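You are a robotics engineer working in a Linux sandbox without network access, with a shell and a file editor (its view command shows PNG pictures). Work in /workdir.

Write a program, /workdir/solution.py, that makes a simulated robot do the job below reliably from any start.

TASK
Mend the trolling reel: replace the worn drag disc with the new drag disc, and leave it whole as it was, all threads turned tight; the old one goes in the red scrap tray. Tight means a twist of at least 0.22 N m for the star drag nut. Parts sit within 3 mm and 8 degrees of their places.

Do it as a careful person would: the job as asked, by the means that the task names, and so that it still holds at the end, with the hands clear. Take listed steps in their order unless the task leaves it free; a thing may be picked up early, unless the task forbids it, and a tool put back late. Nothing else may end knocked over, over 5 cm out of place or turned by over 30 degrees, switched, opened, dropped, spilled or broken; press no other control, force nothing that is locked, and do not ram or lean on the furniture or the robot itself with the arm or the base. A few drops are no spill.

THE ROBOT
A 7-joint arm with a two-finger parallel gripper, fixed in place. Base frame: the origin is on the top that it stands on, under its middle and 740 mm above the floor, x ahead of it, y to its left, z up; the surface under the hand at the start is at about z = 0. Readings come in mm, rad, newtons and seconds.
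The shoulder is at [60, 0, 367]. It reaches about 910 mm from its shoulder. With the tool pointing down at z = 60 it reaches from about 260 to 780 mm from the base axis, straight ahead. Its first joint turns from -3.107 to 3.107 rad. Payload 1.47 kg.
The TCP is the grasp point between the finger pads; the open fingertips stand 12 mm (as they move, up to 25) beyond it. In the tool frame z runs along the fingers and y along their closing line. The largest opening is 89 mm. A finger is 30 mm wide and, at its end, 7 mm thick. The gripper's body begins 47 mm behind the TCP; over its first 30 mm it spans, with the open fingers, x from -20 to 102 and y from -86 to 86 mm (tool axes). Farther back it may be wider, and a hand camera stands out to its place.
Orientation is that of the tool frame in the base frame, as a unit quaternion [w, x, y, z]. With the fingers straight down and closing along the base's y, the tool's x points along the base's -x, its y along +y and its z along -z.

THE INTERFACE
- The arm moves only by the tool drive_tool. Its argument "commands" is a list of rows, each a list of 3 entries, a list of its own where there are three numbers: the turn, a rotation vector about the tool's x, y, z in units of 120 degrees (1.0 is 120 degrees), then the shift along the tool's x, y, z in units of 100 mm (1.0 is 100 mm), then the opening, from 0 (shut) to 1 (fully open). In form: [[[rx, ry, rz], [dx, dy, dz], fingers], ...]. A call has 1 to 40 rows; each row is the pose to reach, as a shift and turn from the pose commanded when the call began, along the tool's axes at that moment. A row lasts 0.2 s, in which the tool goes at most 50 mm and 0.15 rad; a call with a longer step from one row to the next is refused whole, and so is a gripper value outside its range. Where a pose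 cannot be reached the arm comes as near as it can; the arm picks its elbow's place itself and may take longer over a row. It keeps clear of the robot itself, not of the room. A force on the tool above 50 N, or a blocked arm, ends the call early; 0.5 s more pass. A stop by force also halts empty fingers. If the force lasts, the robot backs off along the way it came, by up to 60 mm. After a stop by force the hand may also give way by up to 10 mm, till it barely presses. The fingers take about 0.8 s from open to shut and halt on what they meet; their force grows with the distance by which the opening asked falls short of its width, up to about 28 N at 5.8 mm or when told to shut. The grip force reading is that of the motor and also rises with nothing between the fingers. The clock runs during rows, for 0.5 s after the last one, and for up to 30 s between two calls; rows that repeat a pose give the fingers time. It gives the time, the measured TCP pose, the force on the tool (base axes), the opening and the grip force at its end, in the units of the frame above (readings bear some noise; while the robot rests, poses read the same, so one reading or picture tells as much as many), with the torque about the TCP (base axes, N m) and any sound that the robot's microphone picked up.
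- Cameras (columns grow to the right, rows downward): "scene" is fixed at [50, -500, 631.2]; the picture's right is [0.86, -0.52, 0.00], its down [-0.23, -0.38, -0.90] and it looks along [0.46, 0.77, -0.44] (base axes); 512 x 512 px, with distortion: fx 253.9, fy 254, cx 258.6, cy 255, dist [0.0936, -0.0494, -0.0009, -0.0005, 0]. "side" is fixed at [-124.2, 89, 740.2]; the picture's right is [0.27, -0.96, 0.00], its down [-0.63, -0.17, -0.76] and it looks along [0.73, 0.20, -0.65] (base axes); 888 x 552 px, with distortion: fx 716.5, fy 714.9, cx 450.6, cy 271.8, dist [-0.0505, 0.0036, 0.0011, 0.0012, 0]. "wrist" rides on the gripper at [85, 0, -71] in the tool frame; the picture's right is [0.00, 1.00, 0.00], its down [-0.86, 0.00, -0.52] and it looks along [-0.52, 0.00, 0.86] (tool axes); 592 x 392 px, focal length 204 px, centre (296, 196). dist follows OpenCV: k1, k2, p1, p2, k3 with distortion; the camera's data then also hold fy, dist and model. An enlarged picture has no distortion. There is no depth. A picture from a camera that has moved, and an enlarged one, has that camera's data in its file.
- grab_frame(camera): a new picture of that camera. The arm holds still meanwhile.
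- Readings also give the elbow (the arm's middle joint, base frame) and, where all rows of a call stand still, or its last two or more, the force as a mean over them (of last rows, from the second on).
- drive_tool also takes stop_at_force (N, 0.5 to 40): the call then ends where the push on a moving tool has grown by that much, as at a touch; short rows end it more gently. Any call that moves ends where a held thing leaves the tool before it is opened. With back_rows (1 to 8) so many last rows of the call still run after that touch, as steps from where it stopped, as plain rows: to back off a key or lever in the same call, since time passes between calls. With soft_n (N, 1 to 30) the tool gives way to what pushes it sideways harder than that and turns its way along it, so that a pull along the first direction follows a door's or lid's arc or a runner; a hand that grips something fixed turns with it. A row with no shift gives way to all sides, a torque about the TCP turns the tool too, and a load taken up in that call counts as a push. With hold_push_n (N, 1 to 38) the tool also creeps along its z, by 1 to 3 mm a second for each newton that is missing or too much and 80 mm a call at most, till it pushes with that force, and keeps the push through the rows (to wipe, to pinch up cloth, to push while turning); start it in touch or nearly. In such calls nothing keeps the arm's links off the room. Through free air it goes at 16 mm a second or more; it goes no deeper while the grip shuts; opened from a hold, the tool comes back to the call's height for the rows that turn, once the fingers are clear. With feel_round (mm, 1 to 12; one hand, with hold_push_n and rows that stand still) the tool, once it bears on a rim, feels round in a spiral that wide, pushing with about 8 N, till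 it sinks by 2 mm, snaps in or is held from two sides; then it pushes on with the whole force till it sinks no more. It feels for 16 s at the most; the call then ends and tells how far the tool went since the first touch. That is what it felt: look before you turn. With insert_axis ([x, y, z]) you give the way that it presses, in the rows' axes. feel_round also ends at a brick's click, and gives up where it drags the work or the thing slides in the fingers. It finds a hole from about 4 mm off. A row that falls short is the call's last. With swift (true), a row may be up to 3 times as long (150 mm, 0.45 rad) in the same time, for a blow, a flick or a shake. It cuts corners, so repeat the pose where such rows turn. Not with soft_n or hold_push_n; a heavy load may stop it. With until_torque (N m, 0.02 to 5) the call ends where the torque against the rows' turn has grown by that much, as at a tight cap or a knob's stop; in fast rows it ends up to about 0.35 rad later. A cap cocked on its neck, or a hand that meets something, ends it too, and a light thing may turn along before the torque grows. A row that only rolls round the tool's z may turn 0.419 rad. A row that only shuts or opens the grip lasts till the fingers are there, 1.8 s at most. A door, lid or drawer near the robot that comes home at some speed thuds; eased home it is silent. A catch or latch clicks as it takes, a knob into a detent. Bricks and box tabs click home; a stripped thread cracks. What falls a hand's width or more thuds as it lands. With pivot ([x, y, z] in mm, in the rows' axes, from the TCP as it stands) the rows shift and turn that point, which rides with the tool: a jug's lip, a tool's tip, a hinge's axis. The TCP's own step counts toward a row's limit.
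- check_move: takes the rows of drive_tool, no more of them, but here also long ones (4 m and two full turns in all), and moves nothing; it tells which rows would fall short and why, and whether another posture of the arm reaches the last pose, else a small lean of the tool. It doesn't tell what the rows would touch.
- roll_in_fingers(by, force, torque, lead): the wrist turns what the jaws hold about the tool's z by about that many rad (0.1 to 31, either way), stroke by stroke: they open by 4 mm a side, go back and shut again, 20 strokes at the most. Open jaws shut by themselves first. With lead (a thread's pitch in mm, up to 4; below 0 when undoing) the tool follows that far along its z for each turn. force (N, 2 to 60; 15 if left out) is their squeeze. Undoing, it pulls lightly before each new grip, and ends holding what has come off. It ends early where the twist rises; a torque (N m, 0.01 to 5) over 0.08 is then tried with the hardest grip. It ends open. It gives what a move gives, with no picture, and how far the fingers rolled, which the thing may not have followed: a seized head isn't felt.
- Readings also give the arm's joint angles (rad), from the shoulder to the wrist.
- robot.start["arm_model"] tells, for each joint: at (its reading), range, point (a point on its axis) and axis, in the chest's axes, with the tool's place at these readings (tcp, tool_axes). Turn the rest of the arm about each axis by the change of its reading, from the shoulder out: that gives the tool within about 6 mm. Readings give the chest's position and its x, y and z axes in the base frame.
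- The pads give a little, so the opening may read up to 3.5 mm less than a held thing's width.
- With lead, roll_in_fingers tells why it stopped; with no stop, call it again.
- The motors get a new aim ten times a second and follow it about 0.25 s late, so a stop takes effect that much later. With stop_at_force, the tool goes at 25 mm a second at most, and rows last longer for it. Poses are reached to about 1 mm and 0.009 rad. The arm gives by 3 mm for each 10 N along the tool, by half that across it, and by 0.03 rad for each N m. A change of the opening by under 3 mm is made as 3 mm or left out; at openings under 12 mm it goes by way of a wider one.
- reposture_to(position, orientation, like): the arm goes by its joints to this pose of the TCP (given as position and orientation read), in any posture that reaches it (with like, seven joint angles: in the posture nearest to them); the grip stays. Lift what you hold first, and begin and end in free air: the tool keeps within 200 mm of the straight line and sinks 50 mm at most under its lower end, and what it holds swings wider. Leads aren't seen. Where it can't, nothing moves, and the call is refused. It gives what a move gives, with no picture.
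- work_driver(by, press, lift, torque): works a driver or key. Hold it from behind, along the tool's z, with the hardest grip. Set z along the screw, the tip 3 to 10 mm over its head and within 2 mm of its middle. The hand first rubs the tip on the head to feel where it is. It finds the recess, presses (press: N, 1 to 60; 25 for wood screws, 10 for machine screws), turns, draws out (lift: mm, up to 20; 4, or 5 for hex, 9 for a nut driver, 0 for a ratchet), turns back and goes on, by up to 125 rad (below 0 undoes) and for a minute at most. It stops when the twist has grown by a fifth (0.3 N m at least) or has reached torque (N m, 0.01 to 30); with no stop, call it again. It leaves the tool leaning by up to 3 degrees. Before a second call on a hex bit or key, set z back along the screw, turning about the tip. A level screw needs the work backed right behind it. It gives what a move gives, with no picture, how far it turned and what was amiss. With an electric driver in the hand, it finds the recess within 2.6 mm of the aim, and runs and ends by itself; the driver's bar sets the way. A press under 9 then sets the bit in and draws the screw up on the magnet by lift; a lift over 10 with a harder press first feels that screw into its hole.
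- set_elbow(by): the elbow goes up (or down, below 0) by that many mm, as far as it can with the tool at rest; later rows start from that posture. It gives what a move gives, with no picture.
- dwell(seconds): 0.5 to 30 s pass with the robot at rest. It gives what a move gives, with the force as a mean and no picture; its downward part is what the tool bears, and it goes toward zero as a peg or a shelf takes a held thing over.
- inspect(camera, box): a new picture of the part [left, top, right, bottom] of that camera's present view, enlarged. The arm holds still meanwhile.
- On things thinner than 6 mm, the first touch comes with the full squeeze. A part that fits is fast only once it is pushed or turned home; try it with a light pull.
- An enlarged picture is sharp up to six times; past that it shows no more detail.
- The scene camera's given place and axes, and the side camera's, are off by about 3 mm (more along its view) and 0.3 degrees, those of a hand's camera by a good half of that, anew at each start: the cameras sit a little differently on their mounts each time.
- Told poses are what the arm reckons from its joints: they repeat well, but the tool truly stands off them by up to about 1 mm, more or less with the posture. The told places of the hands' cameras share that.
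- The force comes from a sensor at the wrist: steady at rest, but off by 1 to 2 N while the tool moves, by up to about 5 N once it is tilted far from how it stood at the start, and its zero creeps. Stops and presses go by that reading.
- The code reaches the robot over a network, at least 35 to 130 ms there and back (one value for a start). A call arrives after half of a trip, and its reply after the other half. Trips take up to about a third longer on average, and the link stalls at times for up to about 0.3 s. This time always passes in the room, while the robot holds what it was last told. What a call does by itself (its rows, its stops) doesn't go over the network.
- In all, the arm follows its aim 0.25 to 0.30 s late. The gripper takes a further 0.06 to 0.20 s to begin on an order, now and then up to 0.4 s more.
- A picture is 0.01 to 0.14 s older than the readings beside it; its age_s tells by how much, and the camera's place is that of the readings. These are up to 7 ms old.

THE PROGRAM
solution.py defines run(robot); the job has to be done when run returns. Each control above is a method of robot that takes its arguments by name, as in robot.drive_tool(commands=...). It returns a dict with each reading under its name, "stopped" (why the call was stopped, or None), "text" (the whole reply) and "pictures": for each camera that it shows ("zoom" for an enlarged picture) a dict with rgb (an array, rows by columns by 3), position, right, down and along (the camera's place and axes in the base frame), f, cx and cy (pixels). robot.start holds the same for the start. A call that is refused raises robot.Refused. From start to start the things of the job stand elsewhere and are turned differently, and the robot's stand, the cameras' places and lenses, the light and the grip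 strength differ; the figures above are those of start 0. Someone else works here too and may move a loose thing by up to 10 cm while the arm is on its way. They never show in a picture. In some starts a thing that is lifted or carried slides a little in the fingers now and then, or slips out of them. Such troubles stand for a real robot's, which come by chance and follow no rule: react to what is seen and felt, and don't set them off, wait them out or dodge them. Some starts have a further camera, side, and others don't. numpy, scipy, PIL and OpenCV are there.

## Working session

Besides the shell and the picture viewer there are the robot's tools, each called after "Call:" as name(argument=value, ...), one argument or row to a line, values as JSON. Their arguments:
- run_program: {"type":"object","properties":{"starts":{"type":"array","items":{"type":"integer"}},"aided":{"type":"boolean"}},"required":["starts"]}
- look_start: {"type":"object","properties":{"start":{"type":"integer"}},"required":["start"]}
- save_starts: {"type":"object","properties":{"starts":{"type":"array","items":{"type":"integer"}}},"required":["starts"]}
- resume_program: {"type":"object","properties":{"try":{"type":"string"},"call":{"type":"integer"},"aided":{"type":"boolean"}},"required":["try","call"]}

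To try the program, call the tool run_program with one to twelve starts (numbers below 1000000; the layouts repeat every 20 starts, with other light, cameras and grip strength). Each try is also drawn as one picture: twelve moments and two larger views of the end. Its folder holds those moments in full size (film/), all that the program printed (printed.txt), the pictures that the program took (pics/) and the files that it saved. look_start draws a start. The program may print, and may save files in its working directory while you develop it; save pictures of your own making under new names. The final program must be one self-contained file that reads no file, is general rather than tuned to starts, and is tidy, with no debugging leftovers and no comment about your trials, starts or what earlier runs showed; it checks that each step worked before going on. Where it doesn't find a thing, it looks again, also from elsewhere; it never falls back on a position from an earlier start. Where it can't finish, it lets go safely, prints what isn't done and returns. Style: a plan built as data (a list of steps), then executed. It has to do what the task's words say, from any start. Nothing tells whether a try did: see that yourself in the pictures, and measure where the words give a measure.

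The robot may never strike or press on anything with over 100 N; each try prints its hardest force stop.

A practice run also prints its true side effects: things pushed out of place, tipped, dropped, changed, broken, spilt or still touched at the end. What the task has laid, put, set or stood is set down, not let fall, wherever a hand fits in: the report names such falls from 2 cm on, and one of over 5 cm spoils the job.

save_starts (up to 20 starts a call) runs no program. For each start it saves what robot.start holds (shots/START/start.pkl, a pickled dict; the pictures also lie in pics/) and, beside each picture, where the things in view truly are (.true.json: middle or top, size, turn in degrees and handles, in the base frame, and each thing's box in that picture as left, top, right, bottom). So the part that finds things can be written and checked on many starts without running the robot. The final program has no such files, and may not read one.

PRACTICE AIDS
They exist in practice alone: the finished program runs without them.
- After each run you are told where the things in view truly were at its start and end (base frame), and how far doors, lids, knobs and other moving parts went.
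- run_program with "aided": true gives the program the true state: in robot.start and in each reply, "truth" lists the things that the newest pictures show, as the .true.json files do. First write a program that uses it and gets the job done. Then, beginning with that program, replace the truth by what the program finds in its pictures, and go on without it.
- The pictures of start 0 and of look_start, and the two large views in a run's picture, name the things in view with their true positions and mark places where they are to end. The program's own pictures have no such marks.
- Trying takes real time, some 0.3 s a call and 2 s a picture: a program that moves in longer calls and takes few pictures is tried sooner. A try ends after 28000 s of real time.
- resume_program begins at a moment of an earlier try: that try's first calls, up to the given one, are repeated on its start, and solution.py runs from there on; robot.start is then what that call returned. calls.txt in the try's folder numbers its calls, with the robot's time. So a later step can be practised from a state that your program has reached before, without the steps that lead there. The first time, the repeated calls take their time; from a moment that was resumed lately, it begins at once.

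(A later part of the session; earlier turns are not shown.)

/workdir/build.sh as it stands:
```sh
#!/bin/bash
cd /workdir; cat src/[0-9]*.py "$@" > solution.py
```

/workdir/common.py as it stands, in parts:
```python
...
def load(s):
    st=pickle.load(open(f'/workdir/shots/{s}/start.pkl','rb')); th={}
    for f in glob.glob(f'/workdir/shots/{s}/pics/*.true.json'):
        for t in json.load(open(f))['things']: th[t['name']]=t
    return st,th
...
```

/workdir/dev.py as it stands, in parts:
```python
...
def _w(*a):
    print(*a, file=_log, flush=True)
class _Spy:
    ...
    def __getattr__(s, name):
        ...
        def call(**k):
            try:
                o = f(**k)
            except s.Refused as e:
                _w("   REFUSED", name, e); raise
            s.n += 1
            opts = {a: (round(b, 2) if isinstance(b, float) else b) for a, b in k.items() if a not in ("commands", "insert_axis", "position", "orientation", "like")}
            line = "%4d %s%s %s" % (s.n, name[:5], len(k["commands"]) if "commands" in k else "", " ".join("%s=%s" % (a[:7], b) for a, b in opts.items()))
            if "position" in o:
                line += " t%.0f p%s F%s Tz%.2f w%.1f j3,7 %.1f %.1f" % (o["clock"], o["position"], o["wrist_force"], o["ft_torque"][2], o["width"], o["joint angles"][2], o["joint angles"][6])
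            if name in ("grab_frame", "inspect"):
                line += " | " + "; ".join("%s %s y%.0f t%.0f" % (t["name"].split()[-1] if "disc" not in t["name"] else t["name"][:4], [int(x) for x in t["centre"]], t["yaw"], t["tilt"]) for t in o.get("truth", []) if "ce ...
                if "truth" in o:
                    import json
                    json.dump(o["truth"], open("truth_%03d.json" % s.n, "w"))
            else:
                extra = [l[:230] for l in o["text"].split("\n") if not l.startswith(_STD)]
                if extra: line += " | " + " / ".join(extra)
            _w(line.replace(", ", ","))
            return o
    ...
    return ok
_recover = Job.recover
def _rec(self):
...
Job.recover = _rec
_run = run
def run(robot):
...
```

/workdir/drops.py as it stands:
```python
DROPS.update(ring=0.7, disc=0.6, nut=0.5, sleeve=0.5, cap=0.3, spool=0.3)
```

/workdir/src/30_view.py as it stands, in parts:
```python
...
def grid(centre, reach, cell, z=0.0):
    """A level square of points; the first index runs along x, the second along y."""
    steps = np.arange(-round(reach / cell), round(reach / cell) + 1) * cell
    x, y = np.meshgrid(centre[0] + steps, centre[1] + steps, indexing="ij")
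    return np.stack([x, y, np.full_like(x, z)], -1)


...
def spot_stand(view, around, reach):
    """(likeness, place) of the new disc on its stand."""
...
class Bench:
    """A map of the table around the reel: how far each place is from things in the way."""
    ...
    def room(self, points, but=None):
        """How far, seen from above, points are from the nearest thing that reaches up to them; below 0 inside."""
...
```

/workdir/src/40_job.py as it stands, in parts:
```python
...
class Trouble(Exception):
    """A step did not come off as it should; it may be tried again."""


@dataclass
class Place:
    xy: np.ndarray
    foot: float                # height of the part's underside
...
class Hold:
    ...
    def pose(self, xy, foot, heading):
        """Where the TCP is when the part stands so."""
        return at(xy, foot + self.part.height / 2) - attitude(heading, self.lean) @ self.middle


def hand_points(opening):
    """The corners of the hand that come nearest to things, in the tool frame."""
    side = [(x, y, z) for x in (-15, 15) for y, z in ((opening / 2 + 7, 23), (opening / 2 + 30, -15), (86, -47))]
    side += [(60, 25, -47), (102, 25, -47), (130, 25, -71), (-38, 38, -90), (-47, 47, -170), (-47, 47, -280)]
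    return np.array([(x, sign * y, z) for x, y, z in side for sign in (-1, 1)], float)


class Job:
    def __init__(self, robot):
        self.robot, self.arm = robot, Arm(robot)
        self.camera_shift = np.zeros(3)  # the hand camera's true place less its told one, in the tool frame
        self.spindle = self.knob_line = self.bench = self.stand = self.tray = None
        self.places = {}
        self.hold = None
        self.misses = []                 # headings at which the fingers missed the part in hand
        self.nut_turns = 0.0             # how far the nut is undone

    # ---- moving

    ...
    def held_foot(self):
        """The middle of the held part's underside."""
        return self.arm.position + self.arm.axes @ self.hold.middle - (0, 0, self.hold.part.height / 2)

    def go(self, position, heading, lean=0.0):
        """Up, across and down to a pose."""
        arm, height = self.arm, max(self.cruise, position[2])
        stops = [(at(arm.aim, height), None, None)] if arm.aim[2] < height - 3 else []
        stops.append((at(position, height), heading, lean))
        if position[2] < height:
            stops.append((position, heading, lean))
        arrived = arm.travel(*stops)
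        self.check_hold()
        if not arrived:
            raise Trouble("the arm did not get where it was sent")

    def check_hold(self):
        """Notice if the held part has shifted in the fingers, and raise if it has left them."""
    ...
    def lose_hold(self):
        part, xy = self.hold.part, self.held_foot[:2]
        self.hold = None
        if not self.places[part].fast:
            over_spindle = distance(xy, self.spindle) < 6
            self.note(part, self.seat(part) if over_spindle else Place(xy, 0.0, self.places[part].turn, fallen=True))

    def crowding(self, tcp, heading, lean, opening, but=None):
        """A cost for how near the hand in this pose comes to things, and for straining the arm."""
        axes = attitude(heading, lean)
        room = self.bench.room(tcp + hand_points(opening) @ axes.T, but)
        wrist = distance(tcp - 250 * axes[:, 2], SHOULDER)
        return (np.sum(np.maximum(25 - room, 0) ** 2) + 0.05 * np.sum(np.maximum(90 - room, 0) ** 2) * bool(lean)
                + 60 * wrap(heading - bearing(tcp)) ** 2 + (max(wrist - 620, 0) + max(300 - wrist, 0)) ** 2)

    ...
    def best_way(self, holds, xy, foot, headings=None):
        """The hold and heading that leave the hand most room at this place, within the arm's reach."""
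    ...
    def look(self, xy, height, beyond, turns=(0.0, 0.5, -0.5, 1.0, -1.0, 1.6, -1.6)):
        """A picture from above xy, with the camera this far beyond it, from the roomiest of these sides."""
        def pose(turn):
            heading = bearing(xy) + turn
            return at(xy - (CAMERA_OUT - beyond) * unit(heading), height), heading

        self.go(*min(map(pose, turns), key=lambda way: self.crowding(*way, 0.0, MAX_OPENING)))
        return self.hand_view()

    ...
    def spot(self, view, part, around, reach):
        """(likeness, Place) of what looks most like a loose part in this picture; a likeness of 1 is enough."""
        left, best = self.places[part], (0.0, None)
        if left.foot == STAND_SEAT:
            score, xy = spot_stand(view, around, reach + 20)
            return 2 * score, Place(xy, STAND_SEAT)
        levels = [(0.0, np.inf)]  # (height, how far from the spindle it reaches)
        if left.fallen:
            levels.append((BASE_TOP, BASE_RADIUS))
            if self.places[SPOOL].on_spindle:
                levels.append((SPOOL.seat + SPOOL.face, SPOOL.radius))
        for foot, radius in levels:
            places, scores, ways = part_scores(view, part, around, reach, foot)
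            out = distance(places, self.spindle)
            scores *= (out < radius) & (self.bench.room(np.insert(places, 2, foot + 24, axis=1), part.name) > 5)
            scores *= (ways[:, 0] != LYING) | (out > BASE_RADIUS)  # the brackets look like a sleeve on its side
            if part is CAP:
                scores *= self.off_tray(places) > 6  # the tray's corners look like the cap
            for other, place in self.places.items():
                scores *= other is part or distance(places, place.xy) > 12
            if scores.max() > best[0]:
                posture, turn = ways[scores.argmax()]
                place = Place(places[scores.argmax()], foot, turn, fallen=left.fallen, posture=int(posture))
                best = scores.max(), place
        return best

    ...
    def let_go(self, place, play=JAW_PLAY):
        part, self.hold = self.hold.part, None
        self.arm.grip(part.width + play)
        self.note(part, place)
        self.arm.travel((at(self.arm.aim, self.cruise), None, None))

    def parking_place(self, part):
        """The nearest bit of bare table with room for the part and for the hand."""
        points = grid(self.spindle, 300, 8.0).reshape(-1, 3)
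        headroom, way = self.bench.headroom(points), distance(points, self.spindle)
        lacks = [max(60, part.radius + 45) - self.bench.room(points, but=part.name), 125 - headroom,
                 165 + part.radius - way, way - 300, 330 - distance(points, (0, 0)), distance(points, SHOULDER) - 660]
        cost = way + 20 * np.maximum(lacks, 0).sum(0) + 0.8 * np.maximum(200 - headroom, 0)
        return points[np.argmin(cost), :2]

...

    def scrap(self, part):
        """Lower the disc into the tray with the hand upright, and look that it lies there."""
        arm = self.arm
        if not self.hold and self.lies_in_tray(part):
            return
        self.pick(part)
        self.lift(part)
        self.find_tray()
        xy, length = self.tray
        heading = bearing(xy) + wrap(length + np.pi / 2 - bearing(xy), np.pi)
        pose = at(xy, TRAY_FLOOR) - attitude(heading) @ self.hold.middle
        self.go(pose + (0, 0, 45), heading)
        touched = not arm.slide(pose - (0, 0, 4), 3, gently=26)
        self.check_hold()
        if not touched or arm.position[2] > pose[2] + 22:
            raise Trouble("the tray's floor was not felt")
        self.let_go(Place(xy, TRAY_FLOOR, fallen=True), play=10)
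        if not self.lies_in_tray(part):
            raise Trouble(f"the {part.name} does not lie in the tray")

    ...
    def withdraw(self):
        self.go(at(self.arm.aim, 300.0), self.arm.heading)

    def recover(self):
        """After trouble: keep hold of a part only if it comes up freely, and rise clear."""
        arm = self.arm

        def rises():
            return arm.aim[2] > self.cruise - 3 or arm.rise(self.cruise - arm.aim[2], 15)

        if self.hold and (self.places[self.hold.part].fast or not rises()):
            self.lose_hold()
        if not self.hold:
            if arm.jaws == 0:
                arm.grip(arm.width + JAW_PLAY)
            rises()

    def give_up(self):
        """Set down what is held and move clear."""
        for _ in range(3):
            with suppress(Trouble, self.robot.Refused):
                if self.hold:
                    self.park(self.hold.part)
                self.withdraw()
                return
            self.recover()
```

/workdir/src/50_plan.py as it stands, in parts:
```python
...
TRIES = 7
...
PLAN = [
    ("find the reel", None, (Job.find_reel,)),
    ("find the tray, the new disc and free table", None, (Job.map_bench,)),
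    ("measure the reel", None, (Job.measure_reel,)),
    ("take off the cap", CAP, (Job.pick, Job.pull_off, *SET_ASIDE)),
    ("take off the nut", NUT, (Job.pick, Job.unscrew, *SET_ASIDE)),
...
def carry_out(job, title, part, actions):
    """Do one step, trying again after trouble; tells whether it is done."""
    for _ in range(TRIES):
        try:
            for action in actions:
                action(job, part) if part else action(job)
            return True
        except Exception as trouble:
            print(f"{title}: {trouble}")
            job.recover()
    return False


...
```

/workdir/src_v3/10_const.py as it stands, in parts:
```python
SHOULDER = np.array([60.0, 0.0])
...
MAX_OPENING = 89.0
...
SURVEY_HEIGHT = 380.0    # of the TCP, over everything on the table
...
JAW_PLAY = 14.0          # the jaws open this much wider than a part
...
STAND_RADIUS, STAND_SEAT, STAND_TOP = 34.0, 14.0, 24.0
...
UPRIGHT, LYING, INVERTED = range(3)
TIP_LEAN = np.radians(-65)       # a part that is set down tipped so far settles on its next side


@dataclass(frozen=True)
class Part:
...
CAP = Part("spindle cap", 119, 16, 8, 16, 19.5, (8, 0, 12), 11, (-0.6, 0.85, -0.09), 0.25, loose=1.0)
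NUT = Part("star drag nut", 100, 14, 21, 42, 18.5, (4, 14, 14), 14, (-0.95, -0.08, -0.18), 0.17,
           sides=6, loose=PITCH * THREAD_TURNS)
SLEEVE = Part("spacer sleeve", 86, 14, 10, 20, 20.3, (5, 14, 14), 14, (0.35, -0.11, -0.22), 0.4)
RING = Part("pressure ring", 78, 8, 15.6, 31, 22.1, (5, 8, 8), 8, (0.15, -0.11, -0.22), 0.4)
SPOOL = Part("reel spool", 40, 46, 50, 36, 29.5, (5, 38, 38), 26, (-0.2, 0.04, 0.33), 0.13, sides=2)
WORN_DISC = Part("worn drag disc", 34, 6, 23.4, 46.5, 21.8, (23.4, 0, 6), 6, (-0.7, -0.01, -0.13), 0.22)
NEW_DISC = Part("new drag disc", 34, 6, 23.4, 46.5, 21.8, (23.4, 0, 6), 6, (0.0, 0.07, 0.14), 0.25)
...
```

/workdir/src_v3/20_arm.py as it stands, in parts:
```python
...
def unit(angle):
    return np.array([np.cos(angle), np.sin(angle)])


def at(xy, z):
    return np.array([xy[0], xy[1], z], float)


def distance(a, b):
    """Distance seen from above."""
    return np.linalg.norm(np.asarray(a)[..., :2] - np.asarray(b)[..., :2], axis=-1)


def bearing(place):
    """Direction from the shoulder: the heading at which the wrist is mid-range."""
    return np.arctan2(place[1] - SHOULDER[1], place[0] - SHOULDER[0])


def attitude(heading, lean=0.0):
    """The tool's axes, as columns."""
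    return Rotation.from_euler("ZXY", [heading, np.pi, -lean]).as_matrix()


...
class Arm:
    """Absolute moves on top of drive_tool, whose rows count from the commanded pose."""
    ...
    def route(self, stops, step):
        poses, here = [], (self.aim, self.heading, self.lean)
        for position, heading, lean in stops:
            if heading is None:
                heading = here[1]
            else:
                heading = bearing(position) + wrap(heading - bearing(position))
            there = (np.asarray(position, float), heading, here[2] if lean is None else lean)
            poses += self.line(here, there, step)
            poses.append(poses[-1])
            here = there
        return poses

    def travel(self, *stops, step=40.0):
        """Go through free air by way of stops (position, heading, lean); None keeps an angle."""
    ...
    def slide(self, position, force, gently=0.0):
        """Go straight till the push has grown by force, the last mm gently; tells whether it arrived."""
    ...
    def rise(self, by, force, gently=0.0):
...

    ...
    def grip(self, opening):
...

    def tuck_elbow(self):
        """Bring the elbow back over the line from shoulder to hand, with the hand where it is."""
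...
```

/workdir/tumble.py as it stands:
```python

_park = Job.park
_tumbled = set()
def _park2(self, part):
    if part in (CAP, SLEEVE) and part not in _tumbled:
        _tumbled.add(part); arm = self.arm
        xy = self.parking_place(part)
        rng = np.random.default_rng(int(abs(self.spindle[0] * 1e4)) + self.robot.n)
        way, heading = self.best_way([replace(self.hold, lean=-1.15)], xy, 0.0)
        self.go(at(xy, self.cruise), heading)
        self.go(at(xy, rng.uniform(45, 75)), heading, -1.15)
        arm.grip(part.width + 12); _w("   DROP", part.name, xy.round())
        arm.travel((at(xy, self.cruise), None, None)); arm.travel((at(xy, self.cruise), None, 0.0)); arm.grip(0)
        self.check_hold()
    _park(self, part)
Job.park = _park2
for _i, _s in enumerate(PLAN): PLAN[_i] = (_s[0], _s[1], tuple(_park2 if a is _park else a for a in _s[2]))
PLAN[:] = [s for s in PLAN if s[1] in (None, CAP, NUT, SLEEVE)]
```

```bash
cd /workdir && head -24 runs/037_start140/printed.txt | cut -c1-170
```

```text
True
up [379.4, 284.8, 379.2] [1.515, 0.674, -1.34, 1.478, -2.487, -1.497, 2.595] [122.0, 189.0, 589.1] 48.0 None 328
refused it found no way there; nothing moved
tip (388, 76) 0.0 [387.3, 75.1, 148.8] [1.229, 1.159, -0.84, 3.042, -0.058, -1.651, 0.902] [192.1, 253.1, 452.1] 47.6 None 334
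   back [388.9, 76.7, 229.1] [1.468, 1.126, -1.223, 3.163, -0.223, -1.653, 1.028] [137.0, 266.1, 477.0] 47.6 None 335
refused it found no way there; nothing moved
tip (388, 76) 0.4 [388.8, 76.1, 128.8] [1.086, -1.524, -2.307, 2.702, -3.053, 0.148, 0.855] [-43.0, -278.0, 346.0] 47.6 None 342
   back [388.5, 76.1, 379.9] [1.332, 0.089, -1.175, 1.847, -3.054, -1.264, 3.042] [118.0, 33.0, 657.0] 47.6 None 347
refused it found no way there; nothing moved
tip (388, 76) 0.8 [388.1, 76.0, 129.7] [-0.101, 0.946, -0.387, 2.609, -1.346, -1.517, -0.307] [323.1, -47.1, 499.0] 47.6 None 352
   back [388.1, 75.4, 380.5] [1.332, 0.089, -1.178, 1.845, -3.053, -1.265, 3.039] [117.9, 33.0, 656.9] 47.6 None 358
refused it found no way there; nothing moved
tip (388, 76) 1.3 [388.2, 75.6, 130.3] [-0.157, 0.969, -0.347, 2.175, -1.857, -1.415, -0.066] [322.9, -60.1, 491.9] 47.6 None 363
   back [388.3, 76.0, 380.1] [1.316, 0.077, -1.148, 1.848, -3.067, -1.26, 3.056] [117.0, 31.1, 656.8] 47.6 None 369
refused it found no way there; nothing moved
tip (388, 76) 1.8 [387.8, 76.0, 129.9] [-0.075, 1.105, -0.291, 1.723, -2.217, -1.541, 0.103] [342.0, -36.0, 454.0] 47.6 None 376
   back [388.5, 76.4, 379.5] [1.307, 0.082, -1.141, 1.847, -3.065, -1.26, 3.056] [117.8, 31.9, 656.9] 47.6 None 383
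refused it found no way there; nothing moved
tip (388, 76) 2.1 [387.9, 76.0, 129.7] [-0.003, 1.199, -0.264, 1.473, -2.395, -1.651, 0.138] [351.0, -15.0, 425.9] 47.2 None 390
   back [388.2, 76.1, 379.7] [1.232, 0.073, -1.063, 1.847, -3.07, -1.262, 3.06] [118.9, 29.2, 656.9] 47.2 None 398
refused it found no way there; nothing moved
tip (300, 150) 0.0 [301.5, 150.5, 174.4] [1.92, 1.48, -1.466, 3.161, -0.768, -1.651, 1.337] [9.0, 292.0, 388.0] 47.2 None 403
   back [301.6, 150.7, 175.3] [1.92, 1.48, -1.471, 3.161, -0.775, -1.651, 1.337] [8.9, 293.3, 389.2] 47.2 None 404
refused it found no way there; nothing moved
```

```bash
cd /workdir && cat > t9.py <<'EOF'


def run(robot):
    arm = Arm(robot)
    def show(tag):
        print(tag, np.round(arm.reading["joint angles"], 1), "ez %.0f" % arm.reading["elbow"][2], "off %.0f" % np.linalg.norm(arm.position - tgt))
    turns = {140: (0.8, -1.2), 141: (-0.8, 1.2), 144: (1.6, -2.0), 145: (-1.6, 2.0)}[START]
    for r in (290, 370, 480, 600):
      for turn in turns:
        b = -0.45; xy = SHOULDER + r * unit(b)
        arm.travel((at(xy, 380), b, 0.0)); arm.tuck_elbow()
        arm.travel((at(xy, 170), b + turn, 0.0)); tgt = at(xy, 80)
        arm.travel((at(xy, 170), b + turn, TIP_LEAN), (at(xy, 80), b + turn, TIP_LEAN)); show("r%d t%.1f" % (r, turn))
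        tgt = at(xy, 170); arm.travel((at(xy, 170), None, None), (at(xy, 170), b + turn, 0.0)); show("     back")
EOF
sed -i 's/    turns = {140.*/    turns = [(0.8, -1.2), (-0.8, 1.2), (1.6, -2.0), (-1.6, 2.0)][int(np.argmin([abs(t["centre"][0] - x) for t in robot.start["truth"] if t["name"] == "new drag disc" for x in (502, 536, 511, 558)]))]/' t9.py; ./build.sh t9.py
```

```text
(no output)
```

Call:
run_program(
  starts=[140,141,144,145],
  aided=true,
)

```text
start 140: the program ran to its end; ended at 102 s after 32 calls; force stops 0; side effects: none; picture: runs/038_start140/film.png
truly, at the start (base frame, mm): new drag disc middle [502.0, 216.0, 17.0], turned -30.0 degrees; reel spool middle [380.0, 285.0, 63.0], turned 0.0 degrees; pressure ring middle [380.0, 285.0, 82.0], turned 0.0 degrees; spacer sleeve middle [380.0, 285.0, 93.0], turned 0.0 degrees; star drag nut middle [380.0, 285.0, 107.0], turned 0.0 degrees; spindle cap middle [380.0, 285.0, 127.0], turned 0.0 degrees; red scrap tray inside top [692.0, 269.0, 4.0], turned -23.0 degrees; peg stand middle [502.0, 216.0, 12.0], turned -30.0 degrees; leaflet middle [480.0, 503.0, 133.0], turned -16.0 degrees; red scrap tray middle [692.0, 269.0, 11.0], turned -23.0 degrees
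truly, at the end (base frame, mm): new drag disc middle [502.0, 216.0, 17.0], turned -30.0 degrees; reel spool middle [380.0, 285.0, 63.0], turned 0.0 degrees; pressure ring middle [380.0, 285.0, 82.0], turned 0.0 degrees; spacer sleeve middle [380.0, 285.0, 93.0], turned 0.0 degrees; star drag nut middle [380.0, 285.0, 107.0], turned 0.0 degrees; spindle cap middle [380.0, 285.0, 127.0], turned 0.0 degrees; red scrap tray inside top [692.0, 269.0, 4.0], turned -23.0 degrees
r290 t0.8 [ 0.5 -1.2 -2.3  2.9  0.2  0.1 -2.4] ez 432 off 1
     back [-0.3 -0.3 -0.1  2.9 -0.1  0.6 -0.8] ez 662 off 0
r290 t-1.2 [-1.7 -1.   2.2  2.7 -0.3  0.5  2.4] ez 496 off 1
     back [-0.7 -0.3  0.3  2.9  0.2  0.6  1.1] ez 661 off 1
r370 t0.8 [-0.4  0.6 -0.5  2.6  1.9  1.4 -3.1] ez 583 off 1
     back [-0.3 -0.  -0.2  2.6 -0.   0.6 -0.8] ez 662 off 1
r370 t-1.2 [-0.2  0.6  0.3  2.4 -1.4  1.3  3. ] ez 575 off 0
     back [-0.5 -0.   0.   2.6 -0.   0.6  1.2] ez 662 off 0
r480 t0.8 [-1.2  0.7  0.4  2.3  1.8  0.9 -3. ] ez 565 off 0
     back [-0.5  0.3  0.1  2.2 -0.   0.7 -0.8] ez 635 off 1
r480 t-1.2 [ 0.2  0.8 -0.2  2.1 -1.3  1.   2.7] ez 545 off 1
     back [-0.4  0.3 -0.   2.2  0.   0.7  1.2] ez 635 off 1
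r600 t0.8 [-1.7  1.5  1.1  2.   0.2  0.  -1.9] ez 363 off 1
     back [-0.6  0.6  0.2  1.7 -0.2  0.9 -0.7] ez 575 off 0
r600 t-1.2 [ 0.4  1.1 -0.7  1.7 -0.8  0.8  2.3] ez 461 off 1
     back [-0.4  0.6 -0.1  1.6  0.1  0.9  1.1] ez 576 off 1

start 141: the program ran to its end; ended at 110 s after 34 calls; force stops 0; side effects: none; picture: runs/038_start141/film.png
truly, at the start (base frame, mm): new drag disc middle [536.0, 239.0, 17.0], turned 3.0 degrees; reel spool middle [330.0, 285.0, 63.0], turned 0.0 degrees; pressure ring middle [330.0, 285.0, 82.0], turned 0.0 degrees; spacer sleeve middle [330.0, 285.0, 93.0], turned 0.0 degrees; star drag nut middle [330.0, 285.0, 107.0], turned 0.0 degrees; spindle cap middle [330.0, 285.0, 127.0], turned 0.0 degrees; red scrap tray inside top [667.0, 361.0, 4.0], turned -3.0 degrees; peg stand middle [536.0, 239.0, 12.0], turned 3.0 degrees
truly, at the end (base frame, mm): new drag disc middle [536.0, 239.0, 17.0], turned 3.0 degrees; reel spool middle [330.0, 285.0, 63.0], turned 0.0 degrees; pressure ring middle [330.0, 285.0, 82.0], turned 0.0 degrees; spacer sleeve middle [330.0, 285.0, 93.0], turned 0.0 degrees; star drag nut middle [330.0, 285.0, 107.0], turned 0.0 degrees; spindle cap middle [330.0, 285.0, 127.0], turned 0.0 degrees; red scrap tray inside top [667.0, 361.0, 4.0], turned -3.0 degrees
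r290 t-0.8 [-1.   1.   1.   2.8 -2.   2.   3.1] ez 494 off 1
     back [-1.2  0.9  1.3  2.9 -1.9  2.   2.9] ez 542 off 30
r290 t1.2 [-1.2  1.1 -0.1  2.3 -1.9 -1.2 -0.3] ez 465 off 1
     back [-0.1  0.2 -0.3  2.3 -3.  -0.6  1.8] ez 647 off 0
r370 t-0.8 [-0.5  0.6  0.5  2.6 -1.9  1.4  3.1] ez 582 off 1
     back [-0.6 -0.   0.1  2.6  0.   0.6  0.8] ez 662 off 0
r370 t1.2 [-0.7  0.6 -0.3  2.4  1.4  1.3 -3. ] ez 574 off 1
     back [-0.4 -0.  -0.1  2.6 -0.   0.6 -1.2] ez 662 off 1
r480 t-0.8 [ 0.3  0.7 -0.4  2.3 -1.8  0.9  3. ] ez 565 off 1
     back [-0.4  0.3 -0.1  2.2  0.   0.7  0.8] ez 635 off 1
r480 t1.2 [-1.1  0.8  0.2  2.1  1.3  1.  -2.8] ez 546 off 1
     back [-0.4  0.3 -0.   2.2  0.   0.7 -1.2] ez 635 off 0
r600 t-0.8 [ 0.8  1.5 -1.1  2.  -0.2  0.   1.9] ez 366 off 0
     back [-0.3  0.6 -0.2  1.6  0.2  0.9  0.7] ez 575 off 1
r600 t1.2 [-1.3  1.1  0.6  1.7  0.8  0.8 -2.4] ez 463 off 1
     back [-0.5  0.6  0.1  1.7 -0.1  0.9 -1.2] ez 576 off 0

start 144: the program ran to its end; ended at 120 s after 34 calls; force stops 0; side effects: none; picture: runs/038_start144/film.png
truly, at the start (base frame, mm): new drag disc middle [511.0, 120.0, 17.0], turned -12.0 degrees; reel spool middle [330.0, 185.0, 63.0], turned 0.0 degrees; pressure ring middle [330.0, 185.0, 82.0], turned 0.0 degrees; spacer sleeve middle [330.0, 185.0, 93.0], turned 0.0 degrees; star drag nut middle [330.0, 185.0, 107.0], turned 0.0 degrees; spindle cap middle [330.0, 185.0, 127.0], turned 0.0 degrees; red scrap tray inside top [663.0, 278.0, 4.0], turned 15.0 degrees; peg stand middle [511.0, 120.0, 12.0], turned -12.0 degrees
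truly, at the end (base frame, mm): new drag disc middle [511.0, 120.0, 17.0], turned -12.0 degrees; reel spool middle [330.0, 185.0, 63.0], turned 0.0 degrees; pressure ring middle [330.0, 185.0, 82.0], turned 0.0 degrees; spacer sleeve middle [330.0, 185.0, 93.0], turned 0.0 degrees; star drag nut middle [330.0, 185.0, 107.0], turned 0.0 degrees; spindle cap middle [330.0, 185.0, 127.0], turned 0.0 degrees; red scrap tray inside top [663.0, 278.0, 4.0], turned 15.0 degrees; peg stand middle [511.0, 120.0, 12.0], turned -12.0 degrees
r290 t1.6 [-0.8  0.6 -0.2  2.4  1.   1.3 -3.1] ez 574 off 0
     back [-0.7 -0.3  0.2  2.9  0.1  0.6 -1.7] ez 662 off 1
r290 t-2.0 [-0.2  0.7  0.2  2.1 -0.7  1.5  3.1] ez 554 off 1
     back [-0.4 -0.3 -0.   2.9 -0.   0.6  2. ] ez 662 off 0
r370 t1.6 [-0.4  0.8 -0.6  2.1  1.2  1.6 -3. ] ez 533 off 0
     back [ 0.2 -0.  -0.7  2.6 -0.1  0.6 -1.6] ez 662 off 1
r370 t-2.0 [ 0.   0.8 -0.1  1.9 -0.6  1.4  2.8] ez 526 off 0
     back [-0.3 -0.  -0.2  2.6 -0.   0.6  2. ] ez 662 off 1
r480 t1.6 [-0.9  0.9  0.1  1.8  0.9  1.3 -2.7] ez 511 off 1
     back [-0.3  0.3 -0.1  2.2  0.1  0.7 -1.6] ez 635 off 0
r480 t-2.0 [ 0.2  1.1 -0.4  1.4 -0.4  1.5  2.5] ez 447 off 1
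     back [-0.1  0.3 -0.3  2.2  0.2  0.7  1.9] ez 634 off 1
r600 t1.6 [-1.1  1.3  0.5  1.2  0.5  1.3 -2.2] ez 406 off 1
     back [-0.6  0.6  0.2  1.7 -0.1  0.9 -1.5] ez 576 off 0
r600 t-2.0 [-0.   1.5 -0.6  0.4 -0.2  1.9  2.1] ez 349 off 90
     back [-0.   0.7 -0.6  1.6  0.4  0.9  1.7] ez 564 off 1

start 145: the program ran to its end; ended at 121 s after 34 calls; force stops 0; side effects: none; picture: runs/038_start145/film.png
truly, at the start (base frame, mm): new drag disc middle [558.0, 307.0, 17.0], turned -8.0 degrees; reel spool middle [380.0, 285.0, 63.0], turned 0.0 degrees; pressure ring middle [380.0, 285.0, 82.0], turned 0.0 degrees; spacer sleeve middle [380.0, 285.0, 93.0], turned 0.0 degrees; star drag nut middle [380.0, 285.0, 107.0], turned 0.0 degrees; spindle cap middle [380.0, 285.0, 127.0], turned 0.0 degrees; red scrap tray inside top [561.0, 131.0, 4.0], turned 27.0 degrees; red scrap tray middle [561.0, 131.0, 11.0], turned 27.0 degrees
truly, at the end (base frame, mm): new drag disc middle [558.0, 307.0, 17.0], turned -8.0 degrees; reel spool middle [380.0, 285.0, 63.0], turned 0.0 degrees; pressure ring middle [380.0, 285.0, 82.0], turned 0.0 degrees; spacer sleeve middle [380.0, 285.0, 93.0], turned 0.0 degrees; star drag nut middle [380.0, 285.0, 107.0], turned 0.0 degrees; spindle cap middle [380.0, 285.0, 127.0], turned 0.0 degrees; red scrap tray inside top [561.0, 131.0, 4.0], turned 27.0 degrees; red scrap tray middle [561.0, 131.0, 11.0], turned 27.0 degrees
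r290 t-1.6 [-0.1  0.6  0.2  2.3 -1.   1.3  3.1] ez 574 off 1
     back [-0.2 -0.3 -0.3  2.9 -0.1  0.6  1.7] ez 662 off 0
r290 t2.0 [-0.7  0.7 -0.2  2.1  0.7  1.5 -3.1] ez 554 off 1
     back [-0.5 -0.3  0.   2.9  0.   0.6 -2. ] ez 662 off 1
r370 t-1.6 [-0.5  0.8  0.5  2.1 -1.2  1.6  3. ] ez 536 off 0
     back [-1.1 -0.   0.6  2.6  0.   0.6  1.6] ez 662 off 1
r370 t2.0 [-0.9  0.8  0.1  1.9  0.6  1.4 -2.8] ez 527 off 0
     back [-0.6 -0.   0.2  2.6  0.   0.6 -2. ] ez 662 off 0
r480 t-1.6 [ 0.   0.9 -0.1  1.8 -0.9  1.3  2.7] ez 510 off 1
     back [-0.5  0.3  0.1  2.2 -0.   0.7  1.6] ez 635 off 0
r480 t2.0 [-1.1  1.1  0.4  1.4  0.4  1.5 -2.5] ez 449 off 1
     back [-0.7  0.3  0.3  2.2 -0.1  0.7 -1.9] ez 635 off 0
r600 t-1.6 [ 0.2  1.3 -0.6  1.2 -0.5  1.3  2.2] ez 405 off 0
     back [-0.3  0.6 -0.2  1.6  0.1  0.9  1.5] ez 575 off 1
r600 t2.0 [-0.9  1.5  0.6  0.4  0.2  1.9 -2.1] ez 348 off 89
     back [-0.8  0.7  0.5  1.6 -0.4  0.9 -1.8] ez 568 off 1
```

```bash
cd /workdir && python3 - <<'EOF'
def sub(f, a, b, n=1):
    s=open(f).read(); assert s.count(a)>=1, (f,a); open(f,'w').write(s.replace(a,b,n))
A='src/20_arm.py'; V='src/30_view.py'; J='src/40_job.py'; P='src/50_plan.py'; C='src/10_const.py'
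sub(A,'''        poses, here = [], (self.aim, self.heading, self.lean)
''','''        """Poses through stops; the first ones undo any sideways tilt of the hand."""
        here = (self.aim, self.heading, self.lean)
        tilt = Rotation.from_matrix(self.aim_axes.T @ attitude(*here[1:])).as_rotvec()
        count = int(np.ceil((np.linalg.norm(tilt) - 0.02) / 0.1))
        poses = [(self.aim, self.aim_axes @ Rotation.from_rotvec(tilt * (k + 1) / count).as_matrix())
                 for k in range(count)]
''')
sub(C,'''TIP_LEAN = np.radians(-65)       # a part that is set down tipped so far settles on its next side
''','''TIP_LEAN = np.radians(-65)       # a part that is set down tipped so far settles on its next side
TIP_TURNS = (-1.9, -1.5, 1.5, 1.9)  # at these headings off the bearing, the wrist can lean so far
TIP_REACH = (450.0, 590.0)          # and at these distances from the shoulder
''')
sub(J,'''    """A step did not come off as it should; it may be tried again."""
''','''    """A step did not come off as it should; it may be tried again."""


class OutOfReach(Trouble):
    """The arm came only as near to a pose as it could."""
''')
sub(J,'''        stops.append((at(position, height), heading, lean))
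''','''        if arm.lean < TIP_LEAN / 2:
            stops.append((at(arm.aim, height), None, 0.0))
        stops.append((at(position, height), heading, lean))
''')
sub(J,'''        arrived = arm.travel(*stops)
        self.check_hold()
        if not arrived:
            raise Trouble("the arm did not get where it was sent")
''','''        arrived = arm.travel(*stops)
        stopped = arm.reading["stopped"]
        self.check_hold()
        if not arrived:
            raise Trouble(f"the arm was stopped: {stopped}") if stopped else OutOfReach("the arm fell short")
''')
sub(J,'''        self.go(*min(map(pose, turns), key=lambda way: self.crowding(*way, 0.0, MAX_OPENING)))
''','''        with suppress(OutOfReach):
            self.go(*min(map(pose, turns), key=lambda way: self.crowding(*way, 0.0, MAX_OPENING)))
''')
sub(J,'''            score, xy = spot_stand(view, around, reach + 20)
            return 2 * score, Place(xy, STAND_SEAT)
''','''            score, xy = spot_stand(view, around, reach + 20)
            if score > 0.4:
                return 2 * score, Place(xy, STAND_SEAT)
''')
s=open(J).read()
i=s.index('    def parking_place'); j=s.index('    def scrap')
s=s[:i]+'''    def parking_places(self, part, reach=(0.0, 660.0)):
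        """Places on the table, from the nearest one that is bare and has room for the part and the hand."""
        points = grid(self.spindle, 300, 8.0).reshape(-1, 3)
        headroom, way, out = self.bench.headroom(points), distance(points, self.spindle), distance(points, SHOULDER)
        lacks = [max(60, part.radius + 45) - self.bench.room(points, but=part.name), 125 - headroom,
                 165 + part.radius - way, way - 300, 330 - distance(points, (0, 0)), reach[0] - out, out - reach[1]]
        cost = way + 20 * np.maximum(lacks, 0).sum(0) + 0.8 * np.maximum(200 - headroom, 0)
        order = np.argsort(cost)
        return points[order[cost[order] < cost.min() + 150], :2]

    def way_to_tip(self, hold):
        """The place and heading at which the hand has most room to lean right over."""
        def cost(way):
            xy, heading = way
            return self.crowding(hold.pose(xy, 0.0, heading), heading, hold.lean, hold.width + JAW_PLAY, hold.part.name)

        places = self.parking_places(hold.part, TIP_REACH)[:300:3]
        return min(((xy, bearing(xy) + turn) for xy in places for turn in TIP_TURNS), key=cost)

    def park(self, part):
        """Set the held part down on free table; one that is not upright is tipped onto its next side."""
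        hold = self.hold
        if self.places[part].posture == UPRIGHT:
            xy = self.parking_places(part)[0]
            heading = self.best_way([hold], xy, 0.0)[1]
        else:
            hold = replace(hold, lean=TIP_LEAN)
            xy, heading = self.way_to_tip(hold)
            self.go(at(xy, self.cruise), heading)
        self.go(hold.pose(xy, 30.0, heading), heading, hold.lean)
        touched = not self.arm.slide(hold.pose(xy, -20.0, heading), 3, gently=28)
        self.check_hold()
        if not touched or self.held_foot[2] > (10 if self.hold.square else 25):
            self.bench.things[f"unknown {len(self.bench.things)}"] = (xy, 20.0, 25.0)
            raise Trouble("the table is not clear there")
        self.let_go(Place(xy, 0.0, heading + hold.turn))

'''+s[j:]
i=s.index('    def recover'); 
s=s[:i]+'''    def recover(self):
        """After trouble: keep hold of a part only if it comes up freely, and rise clear."""
        arm = self.arm

        def rises():
            return arm.aim[2] > self.cruise - 3 or arm.rise(self.cruise - arm.aim[2], 15)

        if self.hold and (self.places[self.hold.part].fast or not rises()):
            self.lose_hold()
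        if not self.hold:
            if arm.jaws == 0:
                arm.grip(arm.width + JAW_PLAY)
            rises()
        if self.fell_short and self.spindle is not None:
            self.fell_short = False
            self.go(at(self.spindle, SURVEY_HEIGHT), bearing(self.spindle))
            arm.tuck_elbow()

    def give_up(self):
        """Set down what is held and move clear."""
        for _ in range(3):
            with suppress(Exception):
                self.recover()
                if self.hold:
                    self.park(self.hold.part)
                self.withdraw()
                return
'''
open(J,'w').write(s)
sub(J,'''        if not arrived:
            raise Trouble(f"the arm was stopped''','''        self.fell_short = not arrived
        if not arrived:
            raise Trouble(f"the arm was stopped''')
sub(J,'''        self.nut_turns = 0.0             # how far the nut is undone
''','''        self.nut_turns = 0.0             # how far the nut is undone
        self.fell_short = False          # of the last pose that the arm was sent to
''')
sub(P,'''    for _ in range(TRIES):
        try:
''','''    for attempt in range(TRIES):
        try:
            if attempt:
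                job.recover()
''')
sub(P,'''            print(f"{title}: {trouble}")
            job.recover()
''','''            print(f"{title}: {trouble}")
''')
s=open('dev.py').read()
i=s.index('_recover = Job.recover'); j=s.index('_run = run')
s=s[:i]+'''import builtins, sys
def print(*a, **k):
    builtins.print(*a, **k)
    if sys.exc_info()[0] and "file" not in k:
        _w("!! TROUBLE", sys.exc_info()[1])
        if not issubclass(sys.exc_info()[0], Trouble):
            import traceback; _w("!! CRASH", traceback.format_exc()); builtins.print("CRASH")
_recover = Job.recover
def _rec(self):
    self.robot.grab_frame(camera="wrist")
    _recover(self)
Job.recover = _rec
'''+s[j:]
s=s.replace('''j3,7 %.1f %.1f" % (o["clock"], o["position"], o["wrist_force"], o["ft_torque"][2], o["width"], o["joint angles"][2], o["joint angles"][6])''','''j3,7 %.1f %.1f j5,6 %.1f %.1f" % (o["clock"], o["position"], o["wrist_force"], o["ft_torque"][2], o["width"], o["joint angles"][2], o["joint angles"][6], o["joint angles"][4], o["joint angles"][5])''')
open('dev.py','w').write(s)
open('tumble.py','w').write('''
_park = Job.park
_tumbled = set()
def _park2(self, part):
    if part in (CAP, SLEEVE) and part not in _tumbled:
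        _tumbled.add(part); arm = self.arm
        rng = np.random.default_rng(int(abs(self.spindle[0] * 1e4)) + self.robot.n)
        xy, heading = self.way_to_tip(replace(self.hold, lean=-1.15))
        self.go(at(xy, self.cruise), heading)
        self.go(at(xy, rng.uniform(45, 75)), heading, -1.15)
        arm.grip(part.width + 12); _w("   DROP", part.name, xy.round())
        arm.travel((at(xy, self.cruise), None, None)); arm.travel((at(xy, self.cruise), None, 0.0)); arm.grip(0)
        self.check_hold()
    _park(self, part)
Job.park = _park2
for _i, _s in enumerate(PLAN): PLAN[_i] = (_s[0], _s[1], tuple(_park2 if a is _park else a for a in _s[2]))
PLAN[:] = [s for s in PLAN if s[1] in (None, CAP, NUT, SLEEVE)]
''')
EOF
awk 'length>120{print FILENAME": "FNR": "length}' src/*.py
cat > t10.py <<'EOF'
from common import *
import sys
parts = {p.name: p for p in (CAP, NUT, SLEEVE, RING, SPOOL, WORN_DISC, NEW_DISC)}
for d in sorted(glob.glob('runs/024_*')+glob.glob('runs/033_*')+glob.glob('runs/035_*')):
    fs=sorted(glob.glob(d+'/state_*.pkl')); st=pickle.load(open(fs[min(6,len(fs)-1)],'rb'))
    job=Job.__new__(Job); job.places={parts[k]:Place(**v) for k,v in st.pop('places').items()}
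    job.bench=Bench.__new__(Bench); job.bench.__dict__.update(st.pop('bench')); job.__dict__.update(st)
    hold=Hold(CAP,np.array([-10,0,19.5]),TIP_LEAN,width=16)
    t=time.time(); xy,h=job.way_to_tip(hold); t=time.time()-t
    tcp=hold.pose(xy,0,h); room=job.bench.room(tcp+hand_points(30)@attitude(h,TIP_LEAN).T,CAP.name)
    print(d[5:],xy.round(),'r%.0f'%distance(xy,SHOULDER),'turn %.1f'%(h-bearing(xy)),'room %.0f'%room.min(),'bare %.0f'%job.bench.room(at(xy,0),CAP.name)[0],'n',len(job.parking_places(CAP,TIP_REACH)),'%.1fs'%t)
EOF
python3 t10.py
```

```text
024_start40 [637. 133.] r592 turn 1.5 room 58 bare 80 n 96 0.0s
024_start41 [554.  77.] r500 turn 1.5 room 70 bare 81 n 73 0.0s
024_start42 [ 141. -586.] r592 turn -1.5 room 23 bare 63 n 16 0.0s
024_start43 [ 117. -578.] r581 turn -1.5 room 46 bare 66 n 45 0.0s
024_start44 [610.  72.] r555 turn 1.5 room 58 bare 75 n 95 0.0s
024_start45 [509.  21.] r449 turn -1.9 room 36 bare 63 n 9 0.0s
024_start46 [365. 378.] r486 turn -1.9 room 81 bare 87 n 81 0.0s
024_start47 [570. 268.] r576 turn 1.5 room 22 bare 58 n 15 0.0s
024_start48 [602. 225.] r587 turn 1.5 room 43 bare 64 n 44 0.0s
024_start49 [522.   4.] r462 turn -1.5 room 59 bare 60 n 128 0.0s
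024_start50 [-18. 554.] r559 turn 1.5 room 40 bare 104 n 138 0.0s
024_start51 [563.  93.] r511 turn 1.5 room 91 bare 100 n 139 0.0s
033_start61 [571. 134.] r528 turn 1.5 room 73 bare 72 n 132 0.0s
033_start63 [  69. -539.] r539 turn -1.5 room 89 bare 128 n 217 0.0s
033_start64 [546. -23.] r487 turn -1.5 room 90 bare 109 n 217 0.0s
033_start66 [367. 402.] r505 turn -1.9 room 58 bare 92 n 139 0.0s
033_start70 [117. 585.] r588 turn -1.5 room 98 bare 103 n 343 0.1s
033_start74 [ 267. -547.] r584 turn 1.5 room 111 bare 113 n 277 0.1s
035_start140 [139. 436.] r443 turn -1.9 room 44 bare 113 n 21 0.0s
035_start143 [ 116. -578.] r581 turn -1.5 room 46 bare 66 n 44 0.0s
```

```bash
cd /workdir && echo 'DROPS.update(ring=0.3, disc=0.4, nut=0.35, sleeve=0.3, cap=0.3, spool=0.25)' > drops.py && ./build.sh dev.py drops.py && python3 -c "compile(open('solution.py').read(),'s','exec')"
```

```text
(no output)
```

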